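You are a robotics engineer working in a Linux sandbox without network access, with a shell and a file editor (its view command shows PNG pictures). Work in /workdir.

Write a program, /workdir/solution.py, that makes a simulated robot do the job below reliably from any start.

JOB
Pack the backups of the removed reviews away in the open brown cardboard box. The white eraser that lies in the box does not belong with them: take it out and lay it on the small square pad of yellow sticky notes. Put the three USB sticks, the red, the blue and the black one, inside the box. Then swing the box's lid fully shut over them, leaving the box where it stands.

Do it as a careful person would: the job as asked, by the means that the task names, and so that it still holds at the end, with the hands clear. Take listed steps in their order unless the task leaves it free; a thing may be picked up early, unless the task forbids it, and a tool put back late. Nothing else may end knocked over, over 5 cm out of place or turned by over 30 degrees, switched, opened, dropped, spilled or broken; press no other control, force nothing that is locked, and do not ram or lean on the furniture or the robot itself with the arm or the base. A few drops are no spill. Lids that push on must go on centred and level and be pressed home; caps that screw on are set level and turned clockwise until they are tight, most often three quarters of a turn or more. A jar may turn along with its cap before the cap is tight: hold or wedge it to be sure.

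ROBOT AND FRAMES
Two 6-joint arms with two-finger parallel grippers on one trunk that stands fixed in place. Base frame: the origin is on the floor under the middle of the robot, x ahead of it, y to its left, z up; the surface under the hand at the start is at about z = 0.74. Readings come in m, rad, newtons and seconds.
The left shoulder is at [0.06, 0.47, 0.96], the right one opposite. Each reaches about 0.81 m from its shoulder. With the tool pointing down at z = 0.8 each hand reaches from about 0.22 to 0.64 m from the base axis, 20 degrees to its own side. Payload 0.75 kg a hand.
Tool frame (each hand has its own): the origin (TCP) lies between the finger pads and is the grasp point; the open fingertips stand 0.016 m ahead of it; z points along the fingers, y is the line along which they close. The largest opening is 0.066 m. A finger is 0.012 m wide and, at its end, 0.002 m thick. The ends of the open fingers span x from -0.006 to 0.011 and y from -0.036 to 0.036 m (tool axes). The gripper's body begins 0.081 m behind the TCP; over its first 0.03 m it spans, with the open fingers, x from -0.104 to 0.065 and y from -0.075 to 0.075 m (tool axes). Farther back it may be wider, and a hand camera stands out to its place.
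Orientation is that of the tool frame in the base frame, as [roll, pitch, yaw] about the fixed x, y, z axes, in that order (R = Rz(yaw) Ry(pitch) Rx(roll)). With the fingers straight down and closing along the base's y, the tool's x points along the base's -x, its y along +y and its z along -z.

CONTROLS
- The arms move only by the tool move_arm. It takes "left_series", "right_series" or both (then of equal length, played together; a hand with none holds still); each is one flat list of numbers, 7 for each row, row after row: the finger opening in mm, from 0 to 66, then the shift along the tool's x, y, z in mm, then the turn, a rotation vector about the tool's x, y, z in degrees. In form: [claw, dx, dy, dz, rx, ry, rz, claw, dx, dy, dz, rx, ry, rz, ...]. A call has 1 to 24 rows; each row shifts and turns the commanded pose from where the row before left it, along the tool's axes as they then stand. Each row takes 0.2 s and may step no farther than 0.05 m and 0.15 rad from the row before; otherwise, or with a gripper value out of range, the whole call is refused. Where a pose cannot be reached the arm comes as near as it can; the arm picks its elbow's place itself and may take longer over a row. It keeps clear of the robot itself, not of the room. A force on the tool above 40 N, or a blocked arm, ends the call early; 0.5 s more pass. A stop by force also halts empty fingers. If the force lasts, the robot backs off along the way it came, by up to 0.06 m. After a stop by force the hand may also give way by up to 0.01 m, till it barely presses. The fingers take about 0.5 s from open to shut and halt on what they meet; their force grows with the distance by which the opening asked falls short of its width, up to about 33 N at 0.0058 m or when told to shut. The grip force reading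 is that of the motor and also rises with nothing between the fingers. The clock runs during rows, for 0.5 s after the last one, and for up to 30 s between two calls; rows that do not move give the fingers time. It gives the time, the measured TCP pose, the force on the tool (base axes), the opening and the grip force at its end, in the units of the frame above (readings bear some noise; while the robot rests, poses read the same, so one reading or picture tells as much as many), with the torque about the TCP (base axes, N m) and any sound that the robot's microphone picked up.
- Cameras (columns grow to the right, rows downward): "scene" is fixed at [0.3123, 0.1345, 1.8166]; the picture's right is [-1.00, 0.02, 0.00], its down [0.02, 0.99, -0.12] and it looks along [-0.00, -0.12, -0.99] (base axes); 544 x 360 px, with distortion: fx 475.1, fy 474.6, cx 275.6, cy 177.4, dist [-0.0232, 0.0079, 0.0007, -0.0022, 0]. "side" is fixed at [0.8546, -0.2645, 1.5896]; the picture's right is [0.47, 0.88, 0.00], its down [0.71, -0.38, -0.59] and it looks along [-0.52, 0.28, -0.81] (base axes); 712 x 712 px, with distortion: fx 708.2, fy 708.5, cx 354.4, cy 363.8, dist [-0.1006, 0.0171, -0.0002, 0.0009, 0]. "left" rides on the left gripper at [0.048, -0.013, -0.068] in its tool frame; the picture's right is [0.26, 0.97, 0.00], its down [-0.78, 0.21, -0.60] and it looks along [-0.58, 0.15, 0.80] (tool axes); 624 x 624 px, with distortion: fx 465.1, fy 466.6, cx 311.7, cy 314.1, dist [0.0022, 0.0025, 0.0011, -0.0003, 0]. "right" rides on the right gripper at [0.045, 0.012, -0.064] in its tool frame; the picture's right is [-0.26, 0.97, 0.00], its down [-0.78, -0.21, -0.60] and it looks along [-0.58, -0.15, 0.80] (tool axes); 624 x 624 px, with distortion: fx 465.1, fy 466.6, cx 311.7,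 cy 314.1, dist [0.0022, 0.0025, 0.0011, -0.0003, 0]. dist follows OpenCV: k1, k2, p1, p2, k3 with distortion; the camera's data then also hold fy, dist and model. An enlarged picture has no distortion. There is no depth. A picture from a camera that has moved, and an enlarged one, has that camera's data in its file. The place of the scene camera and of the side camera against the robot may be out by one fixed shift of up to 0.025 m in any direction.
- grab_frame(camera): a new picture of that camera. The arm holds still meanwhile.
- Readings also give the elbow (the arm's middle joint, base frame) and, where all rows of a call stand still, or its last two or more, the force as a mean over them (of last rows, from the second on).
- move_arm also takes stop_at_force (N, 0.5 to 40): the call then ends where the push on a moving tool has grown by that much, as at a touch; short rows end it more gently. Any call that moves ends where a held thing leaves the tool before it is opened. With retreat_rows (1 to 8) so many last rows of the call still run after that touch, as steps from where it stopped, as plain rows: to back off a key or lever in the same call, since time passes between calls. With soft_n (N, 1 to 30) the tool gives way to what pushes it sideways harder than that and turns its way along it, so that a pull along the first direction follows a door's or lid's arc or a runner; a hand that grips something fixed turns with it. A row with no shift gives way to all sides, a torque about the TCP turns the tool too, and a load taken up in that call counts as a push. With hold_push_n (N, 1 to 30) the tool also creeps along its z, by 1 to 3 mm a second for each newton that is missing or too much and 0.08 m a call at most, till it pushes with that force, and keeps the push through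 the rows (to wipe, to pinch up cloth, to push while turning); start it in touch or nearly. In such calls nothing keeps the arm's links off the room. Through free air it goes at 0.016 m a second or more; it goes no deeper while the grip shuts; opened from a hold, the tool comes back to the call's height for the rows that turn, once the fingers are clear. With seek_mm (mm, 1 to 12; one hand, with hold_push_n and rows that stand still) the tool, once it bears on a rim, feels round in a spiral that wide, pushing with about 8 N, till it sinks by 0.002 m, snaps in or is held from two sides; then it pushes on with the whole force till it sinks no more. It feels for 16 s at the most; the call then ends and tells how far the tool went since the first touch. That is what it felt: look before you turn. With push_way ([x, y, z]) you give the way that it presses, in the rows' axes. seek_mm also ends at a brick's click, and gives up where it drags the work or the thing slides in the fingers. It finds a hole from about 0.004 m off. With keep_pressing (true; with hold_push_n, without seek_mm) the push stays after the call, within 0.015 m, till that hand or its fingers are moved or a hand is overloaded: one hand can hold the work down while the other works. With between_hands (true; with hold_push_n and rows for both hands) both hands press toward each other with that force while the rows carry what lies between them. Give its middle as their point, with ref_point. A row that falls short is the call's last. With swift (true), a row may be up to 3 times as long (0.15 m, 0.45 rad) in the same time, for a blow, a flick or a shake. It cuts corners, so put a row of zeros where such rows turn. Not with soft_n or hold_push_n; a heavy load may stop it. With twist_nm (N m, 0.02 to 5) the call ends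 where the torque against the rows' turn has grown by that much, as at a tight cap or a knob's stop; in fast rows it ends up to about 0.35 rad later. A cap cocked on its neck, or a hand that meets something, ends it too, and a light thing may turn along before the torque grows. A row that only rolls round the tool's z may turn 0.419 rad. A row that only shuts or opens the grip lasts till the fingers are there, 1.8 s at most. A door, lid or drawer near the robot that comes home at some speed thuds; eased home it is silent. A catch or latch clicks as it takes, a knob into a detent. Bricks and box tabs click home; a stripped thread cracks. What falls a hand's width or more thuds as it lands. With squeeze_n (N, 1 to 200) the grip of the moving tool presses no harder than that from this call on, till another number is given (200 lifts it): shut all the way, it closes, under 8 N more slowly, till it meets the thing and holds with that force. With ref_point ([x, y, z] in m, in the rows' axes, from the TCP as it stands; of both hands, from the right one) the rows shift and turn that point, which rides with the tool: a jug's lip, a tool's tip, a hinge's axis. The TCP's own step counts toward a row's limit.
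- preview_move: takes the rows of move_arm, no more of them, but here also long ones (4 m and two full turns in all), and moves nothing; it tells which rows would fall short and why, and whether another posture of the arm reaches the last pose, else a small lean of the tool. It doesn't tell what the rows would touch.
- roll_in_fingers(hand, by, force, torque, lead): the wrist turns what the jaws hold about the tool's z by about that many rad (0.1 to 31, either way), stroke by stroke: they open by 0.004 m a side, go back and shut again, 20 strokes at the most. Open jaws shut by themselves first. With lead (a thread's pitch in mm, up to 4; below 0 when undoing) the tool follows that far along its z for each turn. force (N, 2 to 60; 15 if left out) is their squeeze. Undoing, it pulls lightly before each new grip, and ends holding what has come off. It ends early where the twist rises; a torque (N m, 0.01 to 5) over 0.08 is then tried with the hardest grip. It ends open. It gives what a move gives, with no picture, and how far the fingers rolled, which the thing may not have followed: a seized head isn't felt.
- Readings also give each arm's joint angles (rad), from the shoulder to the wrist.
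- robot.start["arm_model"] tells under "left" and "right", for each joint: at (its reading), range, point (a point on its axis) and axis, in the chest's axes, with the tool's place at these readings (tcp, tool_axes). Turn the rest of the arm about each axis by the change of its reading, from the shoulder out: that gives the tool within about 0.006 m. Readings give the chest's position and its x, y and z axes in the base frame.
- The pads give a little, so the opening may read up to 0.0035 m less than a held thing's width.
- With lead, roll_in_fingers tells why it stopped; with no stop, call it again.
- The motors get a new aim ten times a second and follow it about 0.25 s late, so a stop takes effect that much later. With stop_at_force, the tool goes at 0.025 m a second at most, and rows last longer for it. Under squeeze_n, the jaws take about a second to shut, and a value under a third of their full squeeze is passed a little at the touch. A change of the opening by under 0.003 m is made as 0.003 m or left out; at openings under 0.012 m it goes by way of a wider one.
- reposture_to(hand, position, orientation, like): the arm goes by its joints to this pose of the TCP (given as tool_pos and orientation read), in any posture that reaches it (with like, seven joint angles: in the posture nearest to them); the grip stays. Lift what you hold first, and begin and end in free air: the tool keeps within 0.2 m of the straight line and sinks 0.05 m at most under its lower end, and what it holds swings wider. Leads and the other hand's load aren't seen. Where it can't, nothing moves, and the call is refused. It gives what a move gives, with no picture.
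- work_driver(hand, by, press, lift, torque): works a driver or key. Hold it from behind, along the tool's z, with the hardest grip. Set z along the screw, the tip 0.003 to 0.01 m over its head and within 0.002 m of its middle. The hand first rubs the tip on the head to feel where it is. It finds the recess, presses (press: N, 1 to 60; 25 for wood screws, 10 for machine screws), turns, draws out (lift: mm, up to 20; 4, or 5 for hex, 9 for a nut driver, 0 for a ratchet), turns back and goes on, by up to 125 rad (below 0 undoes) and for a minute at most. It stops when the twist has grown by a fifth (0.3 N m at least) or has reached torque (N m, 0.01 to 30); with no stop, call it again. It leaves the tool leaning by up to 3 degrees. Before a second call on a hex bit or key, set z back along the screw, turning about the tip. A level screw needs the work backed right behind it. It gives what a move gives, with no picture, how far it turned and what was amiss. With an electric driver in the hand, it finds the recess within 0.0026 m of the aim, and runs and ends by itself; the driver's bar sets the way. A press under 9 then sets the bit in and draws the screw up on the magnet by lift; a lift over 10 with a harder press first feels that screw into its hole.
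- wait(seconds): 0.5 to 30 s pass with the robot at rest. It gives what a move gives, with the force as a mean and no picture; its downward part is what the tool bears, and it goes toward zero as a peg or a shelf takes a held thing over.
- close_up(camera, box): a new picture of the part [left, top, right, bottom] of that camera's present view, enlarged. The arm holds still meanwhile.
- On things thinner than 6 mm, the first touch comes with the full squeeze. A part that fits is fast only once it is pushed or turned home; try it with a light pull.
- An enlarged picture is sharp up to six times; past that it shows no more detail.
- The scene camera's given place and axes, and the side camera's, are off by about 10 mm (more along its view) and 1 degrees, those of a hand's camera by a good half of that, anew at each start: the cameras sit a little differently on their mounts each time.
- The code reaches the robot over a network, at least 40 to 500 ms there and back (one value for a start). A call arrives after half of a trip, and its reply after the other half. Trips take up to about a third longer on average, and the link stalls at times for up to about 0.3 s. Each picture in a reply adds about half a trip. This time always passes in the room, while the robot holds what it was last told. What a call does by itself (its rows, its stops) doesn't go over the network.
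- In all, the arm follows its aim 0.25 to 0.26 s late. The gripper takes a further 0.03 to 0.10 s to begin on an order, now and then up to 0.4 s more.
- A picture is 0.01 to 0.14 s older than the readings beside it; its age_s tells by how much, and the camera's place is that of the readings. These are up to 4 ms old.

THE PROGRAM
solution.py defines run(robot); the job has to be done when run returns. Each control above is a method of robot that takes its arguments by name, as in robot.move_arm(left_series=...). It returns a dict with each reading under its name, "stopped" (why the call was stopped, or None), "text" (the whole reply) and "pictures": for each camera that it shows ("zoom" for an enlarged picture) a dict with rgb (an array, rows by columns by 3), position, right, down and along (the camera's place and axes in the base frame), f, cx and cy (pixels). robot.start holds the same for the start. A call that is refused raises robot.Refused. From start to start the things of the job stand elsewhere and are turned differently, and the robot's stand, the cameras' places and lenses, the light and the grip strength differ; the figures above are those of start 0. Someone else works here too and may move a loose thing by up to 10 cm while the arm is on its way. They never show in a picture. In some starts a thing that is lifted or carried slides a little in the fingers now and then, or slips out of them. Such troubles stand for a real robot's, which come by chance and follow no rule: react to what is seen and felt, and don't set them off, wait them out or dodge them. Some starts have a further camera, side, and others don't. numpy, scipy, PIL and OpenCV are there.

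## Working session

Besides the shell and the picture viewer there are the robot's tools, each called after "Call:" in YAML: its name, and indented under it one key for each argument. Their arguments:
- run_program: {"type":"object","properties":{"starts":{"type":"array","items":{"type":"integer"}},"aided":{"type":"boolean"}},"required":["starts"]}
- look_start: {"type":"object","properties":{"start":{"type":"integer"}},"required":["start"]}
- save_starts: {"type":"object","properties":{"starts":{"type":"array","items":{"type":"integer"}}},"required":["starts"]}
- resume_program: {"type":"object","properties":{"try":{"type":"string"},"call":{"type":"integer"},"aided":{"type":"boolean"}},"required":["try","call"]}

Start 0 reads:
clock: 0.0
left_tool_pos: [0.2599, 0.1288, 1.1103]
left_orientation: [3.131, -0.005, 3.141]
left_ft_force: [0.1, 0.6, -0.5]
left_ft_torque: [-0.04, -0.02, 0.0]
left_gripper_width: 0.066
left_finger_force: 0.0
left_joint angles: [1.04, 0.152, 0.0, 1.208, 0.0, 1.792, 1.038]
left_elbow: [0.1129, 0.3799, 1.247]
right_tool_pos: [0.276, -0.0888, 1.1021]
right_orientation: [-3.131, -0.005, 3.142]
right_ft_force: [1.2, 1.1, 1.3]
right_ft_torque: [-0.08, -0.03, -0.01]
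right_gripper_width: 0.066
right_finger_force: 0.1
right_joint angles: [1.056, 0.318, 0.0, 0.998, 0.0, 1.836, 1.054]
right_elbow: [0.134, -0.339, 1.226]
chest position: [-0.0001, 0.0002, 0.9598]
chest axes: [[1.0, -0.0002, 0.0], [0.0002, 1.0, 0.0], [0.0, 0.0, 1.0]]
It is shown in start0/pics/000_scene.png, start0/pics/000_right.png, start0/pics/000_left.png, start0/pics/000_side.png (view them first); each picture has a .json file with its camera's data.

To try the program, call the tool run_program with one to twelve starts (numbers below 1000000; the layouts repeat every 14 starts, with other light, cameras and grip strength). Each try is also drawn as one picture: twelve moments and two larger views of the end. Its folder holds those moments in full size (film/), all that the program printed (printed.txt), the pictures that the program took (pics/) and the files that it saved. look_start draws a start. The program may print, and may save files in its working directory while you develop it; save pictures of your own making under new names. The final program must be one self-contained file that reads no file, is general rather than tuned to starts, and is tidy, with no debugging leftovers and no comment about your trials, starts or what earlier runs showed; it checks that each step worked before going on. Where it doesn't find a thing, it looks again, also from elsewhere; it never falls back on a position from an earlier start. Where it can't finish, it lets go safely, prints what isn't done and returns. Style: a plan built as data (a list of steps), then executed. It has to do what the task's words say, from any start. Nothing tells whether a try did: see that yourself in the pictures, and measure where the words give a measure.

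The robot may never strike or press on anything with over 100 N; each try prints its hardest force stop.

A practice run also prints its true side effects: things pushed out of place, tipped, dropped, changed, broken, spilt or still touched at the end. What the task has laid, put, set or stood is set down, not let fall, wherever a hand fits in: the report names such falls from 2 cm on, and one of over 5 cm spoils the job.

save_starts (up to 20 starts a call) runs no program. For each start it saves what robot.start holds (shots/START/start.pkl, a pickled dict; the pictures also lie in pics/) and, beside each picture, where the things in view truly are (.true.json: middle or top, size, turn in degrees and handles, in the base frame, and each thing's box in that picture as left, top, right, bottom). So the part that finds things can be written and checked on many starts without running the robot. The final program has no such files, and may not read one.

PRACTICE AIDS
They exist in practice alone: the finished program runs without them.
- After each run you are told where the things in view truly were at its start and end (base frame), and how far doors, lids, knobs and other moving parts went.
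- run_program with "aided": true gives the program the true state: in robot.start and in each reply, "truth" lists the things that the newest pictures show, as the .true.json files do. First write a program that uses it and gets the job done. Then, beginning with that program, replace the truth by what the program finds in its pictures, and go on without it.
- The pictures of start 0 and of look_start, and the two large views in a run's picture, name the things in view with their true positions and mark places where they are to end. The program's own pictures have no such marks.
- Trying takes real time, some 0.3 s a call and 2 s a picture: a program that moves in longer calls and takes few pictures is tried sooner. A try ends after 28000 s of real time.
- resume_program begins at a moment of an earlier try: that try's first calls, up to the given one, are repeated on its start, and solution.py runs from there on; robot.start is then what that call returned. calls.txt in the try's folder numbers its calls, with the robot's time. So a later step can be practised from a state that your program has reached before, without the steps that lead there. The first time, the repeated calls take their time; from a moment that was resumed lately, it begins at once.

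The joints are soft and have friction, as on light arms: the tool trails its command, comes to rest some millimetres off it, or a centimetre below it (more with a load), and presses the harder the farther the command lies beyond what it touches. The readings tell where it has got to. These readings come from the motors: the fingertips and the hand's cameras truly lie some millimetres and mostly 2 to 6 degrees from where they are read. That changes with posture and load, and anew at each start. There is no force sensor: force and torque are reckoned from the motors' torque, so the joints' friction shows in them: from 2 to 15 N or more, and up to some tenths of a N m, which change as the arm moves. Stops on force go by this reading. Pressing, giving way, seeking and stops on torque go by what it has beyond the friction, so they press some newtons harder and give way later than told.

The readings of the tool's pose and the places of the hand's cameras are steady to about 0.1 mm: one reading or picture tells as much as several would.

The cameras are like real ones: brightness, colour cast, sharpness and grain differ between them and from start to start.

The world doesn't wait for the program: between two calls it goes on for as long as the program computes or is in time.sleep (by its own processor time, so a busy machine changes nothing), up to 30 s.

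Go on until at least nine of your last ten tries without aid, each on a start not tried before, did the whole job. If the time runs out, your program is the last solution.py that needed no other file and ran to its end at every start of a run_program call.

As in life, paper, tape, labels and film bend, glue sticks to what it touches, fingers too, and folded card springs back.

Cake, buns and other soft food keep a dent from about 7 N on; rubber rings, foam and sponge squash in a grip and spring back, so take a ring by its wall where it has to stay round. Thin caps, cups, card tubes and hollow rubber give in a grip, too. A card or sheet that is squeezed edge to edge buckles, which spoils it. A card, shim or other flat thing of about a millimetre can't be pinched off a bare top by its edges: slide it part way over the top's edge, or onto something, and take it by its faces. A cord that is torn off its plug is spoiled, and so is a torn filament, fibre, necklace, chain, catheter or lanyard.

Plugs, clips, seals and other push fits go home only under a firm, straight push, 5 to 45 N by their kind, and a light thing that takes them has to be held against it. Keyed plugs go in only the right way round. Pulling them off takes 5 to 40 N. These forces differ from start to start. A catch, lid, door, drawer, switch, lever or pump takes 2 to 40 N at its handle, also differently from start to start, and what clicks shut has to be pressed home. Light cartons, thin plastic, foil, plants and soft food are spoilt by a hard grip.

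```bash
cd /workdir; ls -laR . | head -60; cat start0/pics/*.json; nproc; free -g; python3 -V; pip list 2>/dev/null
```

```text
.:
total 16
drwxr-xr-x  4 agent agent 4096 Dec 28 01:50 .
drwxr-xr-x 22 root  root  4096 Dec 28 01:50 ..
drwxr-xr-x  2 agent agent 4096 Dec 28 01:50 pics
drwxr-xr-x  3 agent agent 4096 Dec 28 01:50 start0

./pics:
total 8
drwxr-xr-x 2 agent agent 4096 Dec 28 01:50 .
drwxr-xr-x 4 agent agent 4096 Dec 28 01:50 ..

./start0:
total 12
drwxr-xr-x 3 agent agent 4096 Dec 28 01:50 .
drwxr-xr-x 4 agent agent 4096 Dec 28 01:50 ..
drwxr-xr-x 2 agent agent 4096 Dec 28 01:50 pics

./start0/pics:
total 1756
drwxr-xr-x 2 agent agent   4096 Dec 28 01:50 .
drwxr-xr-x 3 agent agent   4096 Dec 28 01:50 ..
-rw-r--r-- 1 agent agent    273 Jan  1  1970 000_left.json
-rw-r--r-- 1 agent agent 446707 Jan  1  1970 000_left.png
-rw-r--r-- 1 agent agent    277 Jan  1  1970 000_right.json
-rw-r--r-- 1 agent agent 494086 Jan  1  1970 000_right.png
-rw-r--r-- 1 agent agent    277 Jan  1  1970 000_scene.json
-rw-r--r-- 1 agent agent 243969 Jan  1  1970 000_scene.png
-rw-r--r-- 1 agent agent    276 Jan  1  1970 000_side.json
-rw-r--r-- 1 agent agent 581475 Jan  1  1970 000_side.png
{"position": [0.2126, 0.1152, 1.1776], "right": [-0.2564, 0.9665, 0.01], "down": [0.7784, 0.2004, 0.595], "along": [0.5731, 0.1603, -0.8037], "f": 465.1, "cx": 311.7, "cy": 314.1, "fy": 466.6, "dist": [0.0022, 0.0025, 0.0011, -0.0003, 0], "model": "radial", "age_s": 0.081}{"position": [0.2312, -0.0754, 1.1658], "right": [0.2547, 0.9669, -0.012], "down": [0.7788, -0.1978, 0.5952], "along": [0.5732, -0.1608, -0.8035], "f": 465.1, "cx": 311.7, "cy": 314.1, "fy": 466.6, "dist": [0.0022, 0.0025, 0.0011, -0.0003, 0], "model": "radial", "age_s": 0.08}{"position": [0.3123, 0.1345, 1.8166], "right": [-0.9999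, 0.0157, 0.0], "down": [0.0155, 0.9926, -0.1204], "along": [-0.0019, -0.1203, -0.9927], "f": 475.1, "cx": 275.6, "cy": 177.4, "fy": 474.6, "dist": [-0.0232, 0.0079, 0.0007, -0.0022, 0], "model": "radial", "age_s": 0.076}{"position": [0.8546, -0.2645, 1.5896], "right": [0.4741, 0.8805, 0.0], "down": [0.7096, -0.3821, -0.592], "along": [-0.5213, 0.2807, -0.8059], "f": 708.2, "cx": 354.4, "cy": 363.8, "fy": 708.5, "dist": [-0.1006, 0.0171, -0.0002, 0.0009, 0], "model": "radial", "age_s": 0.086}2
               total        used        free      shared  buff/cache   available
Mem:               3           0           3           0           0           3
Swap:              0           0           0
Python 3.13.15
```

View /workdir/start0/pics/000_scene.png

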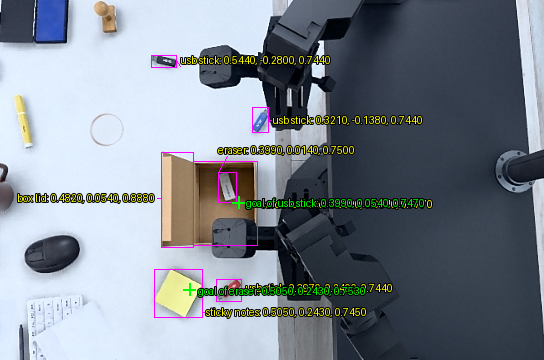

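View /workdir/start0/pics/000_side.png

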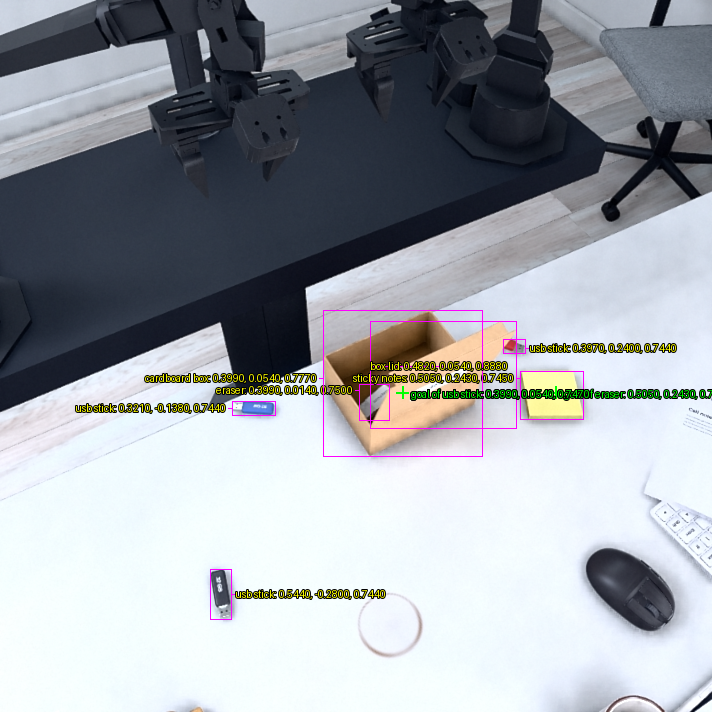

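View /workdir/start0/pics/000_left.png

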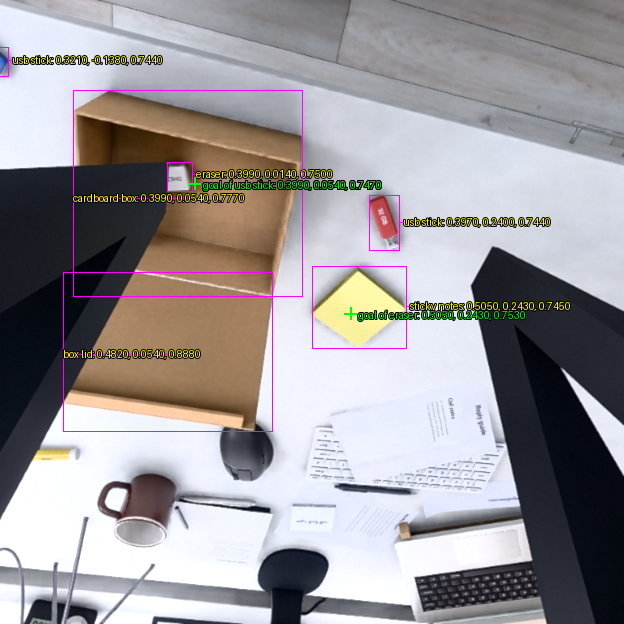

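View /workdir/start0/pics/000_right.png

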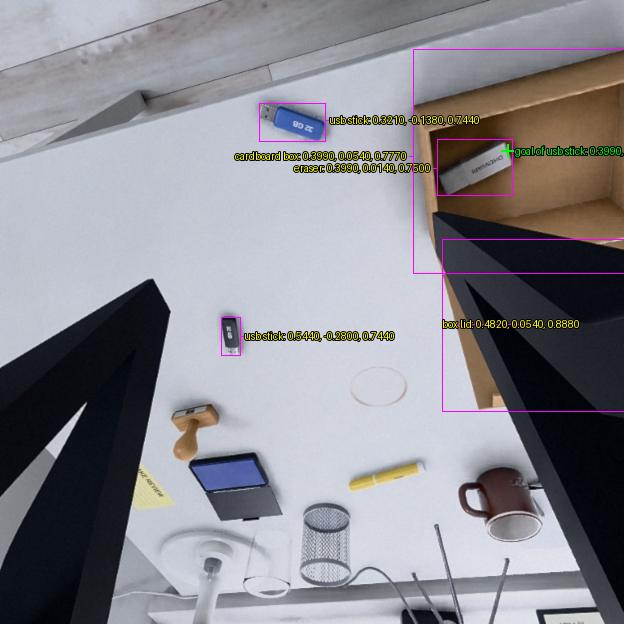

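Call:
save_starts:
  starts: [0,1,2,3,4,5,6,7,8,9,10,11,12,13,14,15,16,17,18,19]

```text
shots/0: start.pkl, pics/000_scene.true.json, pics/000_right.true.json, pics/000_left.true.json, pics/000_side.true.json
shots/1: start.pkl, pics/000_scene.true.json, pics/000_right.true.json, pics/000_left.true.json, pics/000_side.true.json
shots/2: start.pkl, pics/000_scene.true.json, pics/000_right.true.json, pics/000_left.true.json, pics/000_side.true.json
shots/3: start.pkl, pics/000_scene.true.json, pics/000_right.true.json, pics/000_left.true.json, pics/000_side.true.json
shots/4: start.pkl, pics/000_scene.true.json, pics/000_right.true.json, pics/000_left.true.json, pics/000_side.true.json
shots/5: start.pkl, pics/000_scene.true.json, pics/000_right.true.json, pics/000_left.true.json, pics/000_side.true.json
shots/6: start.pkl, pics/000_scene.true.json, pics/000_right.true.json, pics/000_left.true.json, pics/000_side.true.json
shots/7: start.pkl, pics/000_scene.true.json, pics/000_right.true.json, pics/000_left.true.json, pics/000_side.true.json
shots/8: start.pkl, pics/000_scene.true.json, pics/000_right.true.json, pics/000_left.true.json, pics/000_side.true.json
shots/9: start.pkl, pics/000_scene.true.json, pics/000_right.true.json, pics/000_left.true.json, pics/000_side.true.json
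shots/10: start.pkl, pics/000_scene.true.json, pics/000_right.true.json, pics/000_left.true.json, pics/000_side.true.json
shots/11: start.pkl, pics/000_scene.true.json, pics/000_right.true.json, pics/000_left.true.json, pics/000_side.true.json
shots/12: start.pkl, pics/000_scene.true.json, pics/000_right.true.json, pics/000_left.true.json, pics/000_side.true.json
shots/13: start.pkl, pics/000_scene.true.json, pics/000_right.true.json, pics/000_left.true.json, pics/000_side.true.json
shots/14: start.pkl, pics/000_scene.true.json, pics/000_right.true.json, pics/000_left.true.json, pics/000_side.true.json
shots/15: start.pkl, pics/000_scene.true.json, pics/000_right.true.json, pics/000_left.true.json, pics/000_side.true.json
shots/16: start.pkl, pics/000_scene.true.json, pics/000_right.true.json, pics/000_left.true.json, pics/000_side.true.json
shots/17: start.pkl, pics/000_scene.true.json, pics/000_right.true.json, pics/000_left.true.json, pics/000_side.true.json
shots/18: start.pkl, pics/000_scene.true.json, pics/000_right.true.json, pics/000_left.true.json, pics/000_side.true.json
shots/19: start.pkl, pics/000_scene.true.json, pics/000_right.true.json, pics/000_left.true.json, pics/000_side.true.json
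```

```bash
cd /workdir; ls -R shots/0; cat shots/0/pics/000_scene.true.json; echo; python3 -c "
import pickle,numpy as np
d=pickle.load(open('shots/0/start.pkl','rb'))
for k,v in d.items():
    if k=='pictures':
        for c,p in v.items(): print(c,{a:(b if a!='rgb' else b.shape) for a,b in p.items()})
    else: print(k,':',v)
"; python3 -c "import cv2,scipy,numpy,PIL;print(cv2.__version__,scipy.__version__,numpy.__version__)"; python3 -c "import matplotlib"; python3 -c "import torch"; python3 -c "import sklearn"; which gcc
```

```text
shots/0:
pics
start.pkl

shots/0/pics:
000_left.json
000_left.png
000_left.true.json
000_right.json
000_right.png
000_right.true.json
000_scene.json
000_scene.png
000_scene.true.json
000_side.json
000_side.png
000_side.true.json
{"time_s": 0.0, "things": [{"name": "eraser", "centre": [0.399, 0.014, 0.75], "size": [0.062, 0.022, 0.012], "yaw": -74.0, "tilt": 0, "foot_top_z": [0.744, 0.756], "box": [218, 172, 236, 202]}, {"name": "sticky notes", "centre": [0.505, 0.243, 0.745], "size": [0.076, 0.076, 0.01], "yaw": 152.0, "tilt": 0, "foot_top_z": [0.74, 0.75], "box": [154, 269, 202, 317]}, {"name": "usb stick", "centre": [0.397, 0.24, 0.744], "size": [0.058, 0.018, 0.009], "yaw": 37.0, "tilt": 0, "foot_top_z": [0.74, 0.749], "box": [216, 279, 241, 301]}, {"name": "cardboard box", "centre": [0.399, 0.054, 0.777], "size": [0.172, 0.13, 0.074], "yaw": -90.0, "tilt": 0, "foot_top_z": [0.74, 0.814], "box": [193, 161, 257, 245]}, {"name": "usb stick", "centre": [0.321, -0.138, 0.744], "size": [0.058, 0.018, 0.009], "yaw": -122.0, "tilt": 0, "foot_top_z": [0.74, 0.749], "box": [252, 107, 268, 132]}, {"name": "usb stick", "centre": [0.544, -0.28, 0.744], "size": [0.058, 0.018, 0.009], "yaw": -14.0, "tilt": 0, "foot_top_z": [0.74, 0.749], "box": [151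, 55, 176, 67]}, {"name": "box lid", "centre": [0.482, 0.054, 0.888], "handles": [[0.489, 0.054, 0.947]], "moves": "turns", "axis": [-0.01, 1.0, 0.0], "pivot": [0.464, 0.054, 0.816], "now": 105.0, "shut_open": [0.0, 110.0], "box": [161, 152, 193, 247]}]}
stopped : None
text : clock: 0.0
left_tool_pos: [0.2599, 0.1288, 1.1103]
left_orientation: [3.131, -0.005, 3.141]
left_ft_force: [0.1, 0.6, -0.5]
left_ft_torque: [-0.04, -0.02, 0.0]
left_gripper_width: 0.066
left_finger_force: 0.0
left_joint angles: [1.04, 0.152, 0.0, 1.208, 0.0, 1.792, 1.038]
left_elbow: [0.1129, 0.3799, 1.247]
right_tool_pos: [0.276, -0.0888, 1.1021]
right_orientation: [-3.131, -0.005, 3.142]
right_ft_force: [1.2, 1.1, 1.3]
right_ft_torque: [-0.08, -0.03, -0.01]
right_gripper_width: 0.066
right_finger_force: 0.1
right_joint angles: [1.056, 0.318, 0.0, 0.998, 0.0, 1.836, 1.054]
right_elbow: [0.134, -0.339, 1.226]
chest position: [-0.0001, 0.0002, 0.9598]
chest axes: [[1.0, -0.0002, 0.0], [0.0002, 1.0, 0.0], [0.0, 0.0, 1.0]]
clock : 0.0
left_tool_pos : [0.2599, 0.1288, 1.1103]
left_orientation : [3.131, -0.005, 3.141]
left_ft_force : [0.1, 0.6, -0.5]
left_ft_torque : [-0.04, -0.02, 0.0]
left_gripper_width : 0.066
left_finger_force : 0.0
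left_joint angles : [1.04, 0.152, 0.0, 1.208, 0.0, 1.792, 1.038]
left_elbow : [0.1129, 0.3799, 1.247]
right_tool_pos : [0.276, -0.0888, 1.1021]
right_orientation : [-3.131, -0.005, 3.142]
right_ft_force : [1.2, 1.1, 1.3]
right_ft_torque : [-0.08, -0.03, -0.01]
right_gripper_width : 0.066
right_finger_force : 0.1
right_joint angles : [1.056, 0.318, 0.0, 0.998, 0.0, 1.836, 1.054]
right_elbow : [0.134, -0.339, 1.226]
chest position : [-0.0001, 0.0002, 0.9598]
chest axes : [[1.0, -0.0002, 0.0], [0.0002, 1.0, 0.0], [0.0, 0.0, 1.0]]
scene {'position': array([0.3123, 0.1345, 1.8166]), 'right': array([-0.9999,  0.0157,  0.    ]), 'down': array([ 0.0155,  0.9926, -0.1204]), 'along': array([-0.0019, -0.1203, -0.9927]), 'f': 475.1, 'cx': 275.6, 'cy': 177.4, 'fy': 474.6, 'dist': array([-0.0232,  0.0079,  0.0007, -0.0022,  0.    ]), 'model': 'radial', 'age_s': 0.076, 'rgb': (360, 544, 3)}
right {'position': array([ 0.2312, -0.0754,  1.1658]), 'right': array([ 0.2547,  0.9669, -0.012 ]), 'down': array([ 0.7788, -0.1978,  0.5952]), 'along': array([ 0.5732, -0.1608, -0.8035]), 'f': 465.1, 'cx': 311.7, 'cy': 314.1, 'fy': 466.6, 'dist': array([ 0.0022,  0.0025,  0.0011, -0.0003,  0.    ]), 'model': 'radial', 'age_s': 0.08, 'rgb': (624, 624, 3)}
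left {'position': array([0.2126, 0.1152, 1.1776]), 'right': array([-0.2564,  0.9665,  0.01  ]), 'down': array([0.7784, 0.2004, 0.595 ]), 'along': array([ 0.5731,  0.1603, -0.8037]), 'f': 465.1, 'cx': 311.7, 'cy': 314.1, 'fy': 466.6, 'dist': array([ 0.0022,  0.0025,  0.0011, -0.0003,  0.    ]), 'model': 'radial', 'age_s': 0.081, 'rgb': (624, 624, 3)}
side {'position': array([ 0.8546, -0.2645,  1.5896]), 'right': array([0.4741, 0.8805, 0.    ]), 'down': array([ 0.7096, -0.3821, -0.592 ]), 'along': array([-0.5213,  0.2807, -0.8059]), 'f': 708.2, 'cx': 354.4, 'cy': 363.8, 'fy': 708.5, 'dist': array([-0.1006,  0.0171, -0.0002,  0.0009,  0.    ]), 'model': 'radial', 'age_s': 0.086, 'rgb': (712, 712, 3)}
arm_model : {'left': {'at': [1.04074, 0.15272, 0.0, 1.20829, -0.00035, 1.79228, 1.03934], 'range': [[-3.05433, 3.05433], [-1.81514, 1.22173], [0.0, 0.0], [0.03491, 3.10669], [-3.05433, 3.05433], [-1.8326, 2.19911], [-3.05433, 3.05433]], 'point': [[0.06, 0.47, -0.048], [0.06, 0.47, 0.0], [0.06, 0.47, 0.0], [0.1128, 0.3799, 0.2875], [0.2117, 0.2111, 0.3291], [0.2612, 0.1267, 0.35], [0.2606, 0.1278, 0.2452]], 'axis': [[0.0, 0.0, -1.0], [0.8628, 0.5056, 0.0], [0.0, 0.0, 0.0], [0.8628, 0.5056, 0.0], [-0.4945, 0.8439, -0.2083], [0.8628, 0.5056, 0.0003], [0.0056, -0.0101, 0.9999]], 'slides': [False, False, False, False, False, False, False], 'tcp': [0.2601, 0.1287, 0.1502], 'tool_axes': [[-1.0, 0.0006, 0.0048], [0.0006, 0.9999, 0.0101], [-0.0048, 0.0101, -0.9999]]}, 'right': {'at': [1.05575, 0.31748, 0.0, 0.9992, -0.00017, 1.83661, 1.0547], 'range': [[-3.05433, 3.05433], [-1.81514, 1.22173], [0.0, 0.0], [0.03491, 3.10669], [-3.05433, 3.05433], [-1.8326, 2.19911], [-3.05433, 3.05433]], 'point': [[0.06, -0.47, -0.0481], [0.06, -0.47, 0.0], [0.06, -0.47, 0.0], [0.134, -0.3393, 0.2664], [0.2293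, -0.1708, 0.3167], [0.277, -0.0866, 0.3419], [0.2764, -0.0876, 0.2371]], 'axis': [[0.0, 0.0, 1.0], [-0.8703, 0.4926, 0.0], [0.0, 0.0, 0.0], [-0.8703, 0.4926, 0.0], [0.4767, 0.8423, 0.2515], [-0.8703, 0.4926, -0.0001], [-0.0056, -0.0102, -0.9999]], 'slides': [False, False, False, False, False, False, False], 'tcp': [0.276, -0.0886, 0.1421], 'tool_axes': [[-1.0, -0.0002, 0.0049], [-0.0002, 0.9999, -0.0102], [-0.0049, -0.0102, -0.9999]]}}
4.12.0 1.16.1 2.3.5Traceback (most recent call last):
  File "<string>", line 1, in <module>
    import matplotlib
ModuleNotFoundError: No module named 'matplotlib'
Traceback (most recent call last):
  File "<string>", line 1, in <module>
    import torch
ModuleNotFoundError: No module named 'torch'
Traceback (most recent call last):
  File "<string>", line 1, in <module>
    import sklearn
ModuleNotFoundError: No module named 'sklearn'
which: no gcc in (/usr/local/sbin:/usr/local/bin:/usr/sbin:/usr/bin:/sbin:/bin)
```

```bash
cd /workdir; cat > tab.py <<'E'
import json,pickle,sys,glob
for s in map(int,sys.argv[1:]):
    d=pickle.load(open(f'shots/{s}/start.pkl','rb'))
    th={}
    for f in glob.glob(f'shots/{s}/pics/*.true.json'):
        for t in json.load(open(f))['things']:
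            th[(t['name'],tuple(t['centre']))]=t
    print('==',s,list(d['pictures']),d['left_tool_pos'],d['right_tool_pos'],d['chest position'],d['pictures']['scene']['position'],d['pictures']['scene']['rgb'].shape,d['pictures']['scene']['f'],d['pictures']['left']['rgb'].shape,d['pictures']['left']['f'])
    for k in sorted(th):
        t=th[k]
        print('   ',t['name'],t['centre'],t.get('size',''),t.get('yaw',''),t.get('foot_top_z',''),*(t.get(x,'') for x in('handles','axis','pivot','now','shut_open')))
E
python3 tab.py $(seq 0 19)
```

```text
== 0 ['scene', 'right', 'left', 'side'] [0.2599, 0.1288, 1.1103] [0.276, -0.0888, 1.1021] [-0.0001, 0.0002, 0.9598] [0.3123 0.1345 1.8166] (360, 544, 3) 475.1 (624, 624, 3) 465.1
    box lid [0.482, 0.054, 0.888]    [[0.489, 0.054, 0.947]] [-0.01, 1.0, 0.0] [0.464, 0.054, 0.816] 105.0 [0.0, 110.0]
    cardboard box [0.399, 0.054, 0.777] [0.172, 0.13, 0.074] -90.0 [0.74, 0.814]     
    eraser [0.399, 0.014, 0.75] [0.062, 0.022, 0.012] -74.0 [0.744, 0.756]     
    sticky notes [0.505, 0.243, 0.745] [0.076, 0.076, 0.01] 152.0 [0.74, 0.75]     
    usb stick [0.321, -0.138, 0.744] [0.058, 0.018, 0.009] -122.0 [0.74, 0.749]     
    usb stick [0.397, 0.24, 0.744] [0.058, 0.018, 0.009] 37.0 [0.74, 0.749]     
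    usb stick [0.544, -0.28, 0.744] [0.058, 0.018, 0.009] -14.0 [0.74, 0.749]     
== 1 ['scene', 'right', 'left', 'side'] [0.327, 0.137, 1.0529] [0.328, -0.1335, 1.0535] [-0.0, -0.0, 0.96] [0.4164 0.1726 2.1187] (360, 544, 3) 475.1 (624, 624, 3) 465.1
    box lid [0.444, -0.075, 0.888]    [[0.443, -0.081, 0.947]] [0.98, -0.19, 0.0] [0.448, -0.057, 0.816] 105.0 [0.0, 110.0]
    cardboard box [0.46, 0.007, 0.777] [0.172, 0.13, 0.074] 169.0 [0.74, 0.814]     
    eraser [0.421, 0.015, 0.75] [0.062, 0.022, 0.012] -175.0 [0.744, 0.756]     
    sticky notes [0.401, 0.319, 0.745] [0.076, 0.076, 0.01] 17.0 [0.74, 0.75]     
    usb stick [0.318, -0.097, 0.744] [0.058, 0.018, 0.009] 2.0 [0.74, 0.749]     
    usb stick [0.41, 0.182, 0.744] [0.058, 0.018, 0.009] -172.0 [0.74, 0.749]     
    usb stick [0.47, -0.145, 0.744] [0.058, 0.018, 0.009] 21.0 [0.74, 0.749]     
== 2 ['scene', 'right', 'left', 'side'] [0.3137, 0.1657, 1.0923] [0.273, -0.0983, 1.0928] [0.0001, 0.0, 0.9598] [ 0.4256 -0.0774  1.7287] (360, 544, 3) 409.0 (624, 624, 3) 465.1
    box lid [0.344, 0.048, 0.888]    [[0.338, 0.049, 0.947]] [-0.11, -0.99, 0.0] [0.362, 0.046, 0.816] 105.0 [0.0, 110.0]
    cardboard box [0.427, 0.039, 0.777] [0.172, 0.13, 0.074] 84.0 [0.74, 0.814]     
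    eraser [0.431, 0.079, 0.75] [0.062, 0.022, 0.012] 100.0 [0.744, 0.756]     
    sticky notes [0.456, 0.205, 0.745] [0.076, 0.076, 0.01] -156.0 [0.74, 0.75]     
    usb stick [0.344, -0.215, 0.744] [0.058, 0.018, 0.009] 90.0 [0.74, 0.749]     
    usb stick [0.379, 0.294, 0.744] [0.058, 0.018, 0.009] 82.0 [0.74, 0.749]     
    usb stick [0.44, -0.167, 0.744] [0.058, 0.018, 0.009] -164.0 [0.74, 0.749]     
== 3 ['scene', 'right', 'left', 'side'] [0.3159, 0.1609, 1.0536] [0.3314, -0.1232, 1.0533] [-0.0001, 0.0001, 0.96] [0.5602 0.0717 1.7824] (360, 544, 3) 440.9 (624, 624, 3) 465.1
    box lid [0.33, 0.045, 0.888]    [[0.323, 0.045, 0.947]] [0.07, -1.0, 0.0] [0.348, 0.047, 0.816] 105.0 [0.0, 110.0]
    cardboard box [0.413, 0.051, 0.777] [0.172, 0.13, 0.074] 94.0 [0.74, 0.814]     
    eraser [0.41, 0.091, 0.75] [0.062, 0.022, 0.012] 110.0 [0.744, 0.756]     
    sticky notes [0.48, 0.316, 0.745] [0.076, 0.076, 0.01] -149.0 [0.74, 0.75]     
    usb stick [0.337, 0.268, 0.744] [0.058, 0.018, 0.009] -52.0 [0.74, 0.749]     
    usb stick [0.343, -0.141, 0.744] [0.058, 0.018, 0.009] 132.0 [0.74, 0.749]     
    usb stick [0.518, -0.199, 0.744] [0.058, 0.018, 0.009] -140.0 [0.74, 0.749]     
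== 4 ['scene', 'right', 'left', 'side'] [0.3163, 0.1595, 1.0532] [0.3198, -0.1517, 1.054] [0.0, 0.0, 0.96] [ 0.5041 -0.0448  1.7112] (360, 544, 3) 391.9 (624, 624, 3) 465.1
    box lid [0.394, -0.025, 0.888]    [[0.388, -0.028, 0.947]] [0.4, -0.92, 0.0] [0.41, -0.018, 0.816] 105.0 [0.0, 110.0]
    cardboard box [0.47, 0.008, 0.777] [0.172, 0.13, 0.074] 114.0 [0.74, 0.814]     
    eraser [0.454, 0.045, 0.75] [0.062, 0.022, 0.012] 130.0 [0.744, 0.756]     
    sticky notes [0.454, 0.236, 0.745] [0.076, 0.076, 0.01] -88.0 [0.74, 0.75]     
    usb stick [0.283, 0.201, 0.744] [0.058, 0.018, 0.009] 49.0 [0.74, 0.749]     
    usb stick [0.284, -0.125, 0.744] [0.058, 0.018, 0.009] 152.0 [0.74, 0.749]     
    usb stick [0.436, -0.167, 0.744] [0.058, 0.018, 0.009] -141.0 [0.74, 0.749]     
== 5 ['scene', 'right', 'left', 'side'] [0.344, 0.2383, 1.0535] [0.2838, -0.0575, 1.0515] [0.0001, 0.0, 0.9601] [ 3.5130e-01 -1.8000e-03  2.1574e+00] (360, 544, 3) 452.2 (624, 624, 3) 465.1
    box lid [0.412, 0.116, 0.888]    [[0.41, 0.123, 0.947]] [-0.94, -0.34, 0.0] [0.418, 0.099, 0.816] 105.0 [0.0, 110.0]
    cardboard box [0.44, 0.038, 0.777] [0.172, 0.13, 0.074] 20.0 [0.74, 0.814]     
    eraser [0.478, 0.051, 0.75] [0.062, 0.022, 0.012] 36.0 [0.744, 0.756]     
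    sticky notes [0.46, 0.35, 0.745] [0.076, 0.076, 0.01] -43.0 [0.74, 0.75]     
    usb stick [0.257, 0.258, 0.744] [0.058, 0.018, 0.009] -107.0 [0.74, 0.749]     
    usb stick [0.406, -0.238, 0.744] [0.058, 0.018, 0.009] -138.0 [0.74, 0.749]     
    usb stick [0.432, -0.098, 0.744] [0.058, 0.018, 0.009] -160.0 [0.74, 0.749]     
== 6 ['scene', 'right', 'left', 'side'] [0.2669, 0.114, 1.0932] [0.3175, -0.1571, 1.0857] [0.0, 0.0, 0.96] [0.5604 0.0251 1.7465] (360, 544, 3) 446.4 (624, 624, 3) 465.1
    box lid [0.368, -0.027, 0.888]    [[0.362, -0.029, 0.947]] [0.42, -0.91, 0.0] [0.385, -0.019, 0.816] 105.0 [0.0, 110.0]
    cardboard box [0.444, 0.008, 0.777] [0.172, 0.13, 0.074] 115.0 [0.74, 0.814]     
    eraser [0.427, 0.044, 0.75] [0.062, 0.022, 0.012] 131.0 [0.744, 0.756]     
    sticky notes [0.466, 0.209, 0.745] [0.076, 0.076, 0.01] 173.0 [0.74, 0.75]     
    usb stick [0.331, 0.23, 0.744] [0.058, 0.018, 0.009] -25.0 [0.74, 0.749]     
    usb stick [0.502, -0.256, 0.744] [0.058, 0.018, 0.009] -1.0 [0.74, 0.749]     
    usb stick [0.524, -0.204, 0.744] [0.058, 0.018, 0.009] 44.0 [0.74, 0.749]     
== 7 ['scene', 'right', 'left', 'side'] [0.3222, 0.1483, 1.0527] [0.261, -0.1266, 1.0932] [-0.0, 0.0002, 0.9601] [ 0.4841 -0.1212  1.7018] (360, 544, 3) 440.6 (624, 624, 3) 465.1
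    box lid [0.278, -0.081, 0.888]    [[0.274, -0.086, 0.947]] [0.78, -0.62, 0.0] [0.289, -0.067, 0.816] 105.0 [0.0, 110.0]
    cardboard box [0.33, -0.016, 0.777] [0.172, 0.13, 0.074] 141.0 [0.74, 0.814]     
    eraser [0.299, 0.009, 0.75] [0.062, 0.022, 0.012] 157.0 [0.744, 0.756]     
    sticky notes [0.437, 0.151, 0.745] [0.076, 0.076, 0.01] -88.0 [0.74, 0.75]     
    usb stick [0.324, -0.255, 0.744] [0.058, 0.018, 0.009] -56.0 [0.74, 0.749]     
    usb stick [0.339, 0.231, 0.744] [0.058, 0.018, 0.009] -119.0 [0.74, 0.749]     
    usb stick [0.407, -0.182, 0.744] [0.058, 0.018, 0.009] -82.0 [0.74, 0.749]     
== 8 ['scene', 'right', 'left', 'side'] [0.3512, 0.2272, 1.0536] [0.2847, -0.0533, 1.0523] [0.0001, 0.0002, 0.96] [ 0.4319 -0.0058  2.1056] (360, 544, 3) 475.1 (624, 624, 3) 465.1
    box lid [0.529, 0.093, 0.888]    [[0.536, 0.094, 0.947]] [-0.02, 1.0, 0.0] [0.511, 0.093, 0.816] 105.0 [0.0, 110.0]
    cardboard box [0.446, 0.092, 0.777] [0.172, 0.13, 0.074] -89.0 [0.74, 0.814]     
    eraser [0.447, 0.052, 0.75] [0.062, 0.022, 0.012] -73.0 [0.744, 0.756]     
    sticky notes [0.547, 0.26, 0.745] [0.076, 0.076, 0.01] -64.0 [0.74, 0.75]     
    usb stick [0.39, -0.166, 0.744] [0.058, 0.018, 0.009] -3.0 [0.74, 0.749]     
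    usb stick [0.471, -0.053, 0.744] [0.058, 0.018, 0.009] -58.0 [0.74, 0.749]     
    usb stick [0.478, 0.363, 0.744] [0.058, 0.018, 0.009] 165.0 [0.74, 0.749]     
== 9 ['scene', 'right', 'left', 'side'] [0.35, 0.2296, 1.0758] [0.2842, -0.0565, 1.0518] [0.0002, 0.0, 0.96] [0.4452 0.0142 1.8092] (360, 544, 3) 443.4 (624, 624, 3) 465.1
    box lid [0.398, 0.119, 0.888]    [[0.398, 0.126, 0.947]] [-1.0, 0.07, 0.0] [0.396, 0.101, 0.816] 105.0 [0.0, 110.0]
    cardboard box [0.392, 0.036, 0.777] [0.172, 0.13, 0.074] -4.0 [0.74, 0.814]     
    eraser [0.432, 0.033, 0.75] [0.062, 0.022, 0.012] 12.0 [0.744, 0.756]     
    sticky notes [0.428, 0.43, 0.745] [0.076, 0.076, 0.01] -146.0 [0.74, 0.75]     
    usb stick [0.396, -0.101, 0.744] [0.058, 0.018, 0.009] -139.0 [0.74, 0.749]     
    usb stick [0.436, 0.225, 0.744] [0.058, 0.018, 0.009] 38.0 [0.74, 0.749]     
    usb stick [0.472, -0.18, 0.744] [0.058, 0.018, 0.009] 103.0 [0.74, 0.749]     
== 10 ['scene', 'right', 'left', 'side'] [0.3822, 0.2269, 1.0528] [0.2774, -0.083, 1.0528] [-0.0, 0.0001, 0.9601] [ 0.3175 -0.0914  1.7992] (360, 544, 3) 398.7 (624, 624, 3) 465.1
    box lid [0.467, 0.168, 0.888]    [[0.469, 0.175, 0.947]] [-0.93, 0.36, 0.0] [0.46, 0.152, 0.816] 105.0 [0.0, 110.0]
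    cardboard box [0.437, 0.091, 0.777] [0.172, 0.13, 0.074] -21.0 [0.74, 0.814]     
    eraser [0.474, 0.077, 0.75] [0.062, 0.022, 0.012] -5.0 [0.744, 0.756]     
    sticky notes [0.498, 0.294, 0.745] [0.076, 0.076, 0.01] 162.0 [0.74, 0.75]     
    usb stick [0.31, 0.263, 0.744] [0.058, 0.018, 0.009] -86.0 [0.74, 0.749]     
    usb stick [0.311, -0.246, 0.744] [0.058, 0.018, 0.009] -45.0 [0.74, 0.749]     
    usb stick [0.463, -0.261, 0.744] [0.058, 0.018, 0.009] 68.0 [0.74, 0.749]     
== 11 ['scene', 'right', 'left', 'side'] [0.331, 0.1259, 1.0529] [0.275, -0.0915, 1.0753] [-0.0002, 0.0, 0.9598] [0.4409 0.065  1.8032] (360, 544, 3) 475.1 (624, 624, 3) 465.1
    box lid [0.511, 0.002, 0.888]    [[0.518, 0.0, 0.947]] [0.17, 0.99, 0.0] [0.493, 0.005, 0.816] 105.0 [0.0, 110.0]
    cardboard box [0.429, 0.016, 0.777] [0.172, 0.13, 0.074] -100.0 [0.74, 0.814]     
    eraser [0.422, -0.023, 0.75] [0.062, 0.022, 0.012] -84.0 [0.744, 0.756]     
    sticky notes [0.545, 0.169, 0.745] [0.076, 0.076, 0.01] -179.0 [0.74, 0.75]     
    usb stick [0.309, 0.286, 0.744] [0.058, 0.018, 0.009] 135.0 [0.74, 0.749]     
    usb stick [0.473, -0.134, 0.744] [0.058, 0.018, 0.009] -44.0 [0.74, 0.749]     
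    usb stick [0.496, -0.286, 0.744] [0.058, 0.018, 0.009] -41.0 [0.74, 0.749]     
== 12 ['scene', 'right', 'left', 'side'] [0.3129, 0.1663, 1.0531] [0.2839, -0.0574, 1.0526] [0.0001, -0.0001, 0.96] [ 0.4984 -0.0682  1.7751] (360, 544, 3) 403.4 (624, 624, 3) 465.1
    box lid [0.43, 0.196, 0.888]    [[0.429, 0.203, 0.947]] [-0.99, -0.15, 0.0] [0.433, 0.178, 0.816] 105.0 [0.0, 110.0]
    cardboard box [0.443, 0.114, 0.777] [0.172, 0.13, 0.074] 9.0 [0.74, 0.814]     
    eraser [0.483, 0.12, 0.75] [0.062, 0.022, 0.012] 25.0 [0.744, 0.756]     
    sticky notes [0.465, 0.317, 0.745] [0.076, 0.076, 0.01] -48.0 [0.74, 0.75]     
    usb stick [0.284, 0.253, 0.744] [0.058, 0.018, 0.009] 7.0 [0.74, 0.749]     
    usb stick [0.337, -0.271, 0.744] [0.058, 0.018, 0.009] 117.0 [0.74, 0.749]     
    usb stick [0.473, -0.239, 0.744] [0.058, 0.018, 0.009] 53.0 [0.74, 0.749]     
== 13 ['scene', 'right', 'left', 'side'] [0.2974, 0.193, 1.1284] [0.2797, -0.0761, 1.0516] [0.0, 0.0001, 0.96] [0.4374 0.0315 1.7849] (360, 544, 3) 475.1 (624, 624, 3) 465.1
    box lid [0.351, -0.056, 0.888]    [[0.35, -0.063, 0.947]] [1.0, -0.05, 0.0] [0.352, -0.038, 0.816] 105.0 [0.0, 110.0]
    cardboard box [0.355, 0.027, 0.777] [0.172, 0.13, 0.074] 177.0 [0.74, 0.814]     
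    eraser [0.315, 0.029, 0.75] [0.062, 0.022, 0.012] -167.0 [0.744, 0.756]     
    sticky notes [0.399, 0.373, 0.745] [0.076, 0.076, 0.01] 56.0 [0.74, 0.75]     
    usb stick [0.246, -0.245, 0.744] [0.058, 0.018, 0.009] 36.0 [0.74, 0.749]     
    usb stick [0.288, 0.2, 0.744] [0.058, 0.018, 0.009] -30.0 [0.74, 0.749]     
    usb stick [0.425, -0.084, 0.744] [0.058, 0.018, 0.009] 137.0 [0.74, 0.749]     
== 14 ['scene', 'right', 'left', 'side'] [0.3046, 0.1813, 1.1092] [0.3239, -0.1425, 1.0533] [0.0, -0.0001, 0.9599] [ 0.0305 -0.1702  1.7574] (360, 544, 3) 414.1 (624, 624, 3) 465.1
    box lid [0.482, 0.054, 0.888]    [[0.489, 0.054, 0.947]] [-0.01, 1.0, 0.0] [0.464, 0.054, 0.816] 105.0 [0.0, 110.0]
    cardboard box [0.399, 0.054, 0.777] [0.172, 0.13, 0.074] -90.0 [0.74, 0.814]     
    eraser [0.399, 0.014, 0.75] [0.062, 0.022, 0.012] -74.0 [0.744, 0.756]     
    sticky notes [0.505, 0.243, 0.745] [0.076, 0.076, 0.01] 152.0 [0.74, 0.75]     
    usb stick [0.321, -0.138, 0.744] [0.058, 0.018, 0.009] -122.0 [0.74, 0.749]     
    usb stick [0.397, 0.24, 0.744] [0.058, 0.018, 0.009] 37.0 [0.74, 0.749]     
    usb stick [0.544, -0.28, 0.744] [0.058, 0.018, 0.009] -14.0 [0.74, 0.749]     
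== 15 ['scene', 'right', 'left', 'side'] [0.328, 0.1348, 1.0529] [0.2789, -0.0802, 1.053] [-0.0001, 0.0001, 0.96] [0.3586 0.1359 1.7736] (360, 544, 3) 432.8 (624, 624, 3) 465.1
    box lid [0.444, -0.075, 0.888]    [[0.443, -0.081, 0.947]] [0.98, -0.19, 0.0] [0.448, -0.057, 0.816] 105.0 [0.0, 110.0]
    cardboard box [0.46, 0.007, 0.777] [0.172, 0.13, 0.074] 169.0 [0.74, 0.814]     
    eraser [0.421, 0.014, 0.75] [0.062, 0.022, 0.012] -175.0 [0.744, 0.756]     
    sticky notes [0.401, 0.319, 0.745] [0.076, 0.076, 0.01] 17.0 [0.74, 0.75]     
    usb stick [0.318, -0.097, 0.744] [0.058, 0.018, 0.009] 2.0 [0.74, 0.749]     
    usb stick [0.41, 0.182, 0.744] [0.058, 0.018, 0.009] -173.0 [0.74, 0.749]     
    usb stick [0.47, -0.145, 0.744] [0.058, 0.018, 0.009] 21.0 [0.74, 0.749]     
== 16 ['scene', 'right', 'left', 'side'] [0.2955, 0.1958, 1.1306] [0.2719, -0.1015, 1.0748] [0.0, -0.0001, 0.96] [0.5154 0.1682 1.7061] (360, 544, 3) 440.6 (624, 624, 3) 465.1
    box lid [0.344, 0.048, 0.888]    [[0.338, 0.049, 0.947]] [-0.11, -0.99, 0.0] [0.362, 0.046, 0.816] 105.0 [0.0, 110.0]
    cardboard box [0.427, 0.039, 0.777] [0.172, 0.13, 0.074] 84.0 [0.74, 0.814]     
    eraser [0.431, 0.079, 0.75] [0.062, 0.022, 0.012] 100.0 [0.744, 0.756]     
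    sticky notes [0.456, 0.205, 0.745] [0.076, 0.076, 0.01] -155.0 [0.74, 0.75]     
    usb stick [0.344, -0.215, 0.744] [0.058, 0.018, 0.009] 90.0 [0.74, 0.749]     
    usb stick [0.379, 0.294, 0.744] [0.058, 0.018, 0.009] 82.0 [0.74, 0.749]     
    usb stick [0.44, -0.167, 0.744] [0.058, 0.018, 0.009] -164.0 [0.74, 0.749]     
== 17 ['scene', 'right', 'left', 'side'] [0.3498, 0.2296, 1.0542] [0.3348, -0.114, 1.0531] [0.0, 0.0, 0.9601] [0.5011 0.0511 1.798 ] (360, 544, 3) 438.7 (624, 624, 3) 465.1
    box lid [0.33, 0.045, 0.888]    [[0.323, 0.045, 0.947]] [0.07, -1.0, 0.0] [0.348, 0.047, 0.816] 105.0 [0.0, 110.0]
    cardboard box [0.413, 0.051, 0.777] [0.172, 0.13, 0.074] 94.0 [0.74, 0.814]     
    eraser [0.41, 0.091, 0.75] [0.062, 0.022, 0.012] 110.0 [0.744, 0.756]     
    sticky notes [0.48, 0.316, 0.745] [0.076, 0.076, 0.01] -149.0 [0.74, 0.75]     
    usb stick [0.337, 0.268, 0.744] [0.058, 0.018, 0.009] -52.0 [0.74, 0.749]     
    usb stick [0.343, -0.141, 0.744] [0.058, 0.018, 0.009] 132.0 [0.74, 0.749]     
    usb stick [0.518, -0.199, 0.744] [0.058, 0.018, 0.009] -140.0 [0.74, 0.749]     
== 18 ['scene', 'right', 'left', 'side'] [0.3302, 0.1285, 1.0527] [0.2787, -0.0792, 1.0802] [0.0, 0.0003, 0.9601] [0.3623 0.185  2.0834] (360, 544, 3) 475.1 (624, 624, 3) 465.1
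    box lid [0.394, -0.025, 0.888]    [[0.388, -0.028, 0.947]] [0.4, -0.92, 0.0] [0.41, -0.018, 0.816] 105.0 [0.0, 110.0]
    cardboard box [0.47, 0.008, 0.777] [0.172, 0.13, 0.074] 114.0 [0.74, 0.814]     
    eraser [0.454, 0.045, 0.75] [0.062, 0.022, 0.012] 130.0 [0.744, 0.756]     
    sticky notes [0.454, 0.236, 0.745] [0.076, 0.076, 0.01] -88.0 [0.74, 0.75]     
    usb stick [0.283, 0.201, 0.744] [0.058, 0.018, 0.009] 49.0 [0.74, 0.749]     
    usb stick [0.284, -0.125, 0.744] [0.058, 0.018, 0.009] 152.0 [0.74, 0.749]     
    usb stick [0.436, -0.167, 0.744] [0.058, 0.018, 0.009] -141.0 [0.74, 0.749]     
== 19 ['scene', 'right', 'left', 'side'] [0.3635, 0.2073, 1.053] [0.2813, -0.0704, 1.0524] [0.0001, -0.0001, 0.96] [ 0.3174 -0.2323  1.7548] (360, 544, 3) 422.9 (624, 624, 3) 465.1
    box lid [0.412, 0.116, 0.888]    [[0.41, 0.123, 0.947]] [-0.94, -0.34, 0.0] [0.418, 0.099, 0.816] 105.0 [0.0, 110.0]
    cardboard box [0.44, 0.038, 0.777] [0.172, 0.13, 0.074] 20.0 [0.74, 0.814]     
    eraser [0.478, 0.051, 0.75] [0.062, 0.022, 0.012] 36.0 [0.744, 0.756]     
    right arrow key [0.674, 0.31, 0.746]    [[0.674, 0.31, 0.747]] [0.05, 0.01, -1.0]  -0.0 [0.0, 0.001]
    sticky notes [0.46, 0.35, 0.745] [0.076, 0.076, 0.01] -43.0 [0.74, 0.75]     
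    usb stick [0.257, 0.258, 0.744] [0.058, 0.018, 0.009] -107.0 [0.74, 0.749]     
    usb stick [0.406, -0.238, 0.744] [0.058, 0.018, 0.009] -138.0 [0.74, 0.749]     
    usb stick [0.432, -0.098, 0.744] [0.058, 0.018, 0.009] -160.0 [0.74, 0.749]     
```

```bash
cd /workdir; cat > mont.py <<'E'
import pickle,sys,cv2,numpy as np
cam=sys.argv[1]; out=sys.argv[2]; cols=int(sys.argv[3]); W=int(sys.argv[4])
ims=[]
for s in sys.argv[5:]:
    d=pickle.load(open(f'shots/{s}/start.pkl','rb'))
    if cam not in d['pictures']: continue
    im=d['pictures'][cam]['rgb'][:,:,::-1].copy()
    im=cv2.resize(im,(W,int(W*im.shape[0]/im.shape[1])),interpolation=cv2.INTER_AREA)
    cv2.putText(im,s,(5,20),0,0.7,(0,0,255),2); ims.append(im)
H=max(i.shape[0] for i in ims)
ims=[cv2.copyMakeBorder(i,0,H-i.shape[0],0,0,0) for i in ims]
while len(ims)%cols: ims.append(ims[0]*0)
cv2.imwrite(out,np.vstack([np.hstack(ims[i:i+cols]) for i in range(0,len(ims),cols)]))
E
mkdir -p v; python3 mont.py scene v/a.png 3 544 $(seq 0 8);python3 mont.py scene v/b.png 3 544 $(seq 9 17)
```

```text
(no output)
```

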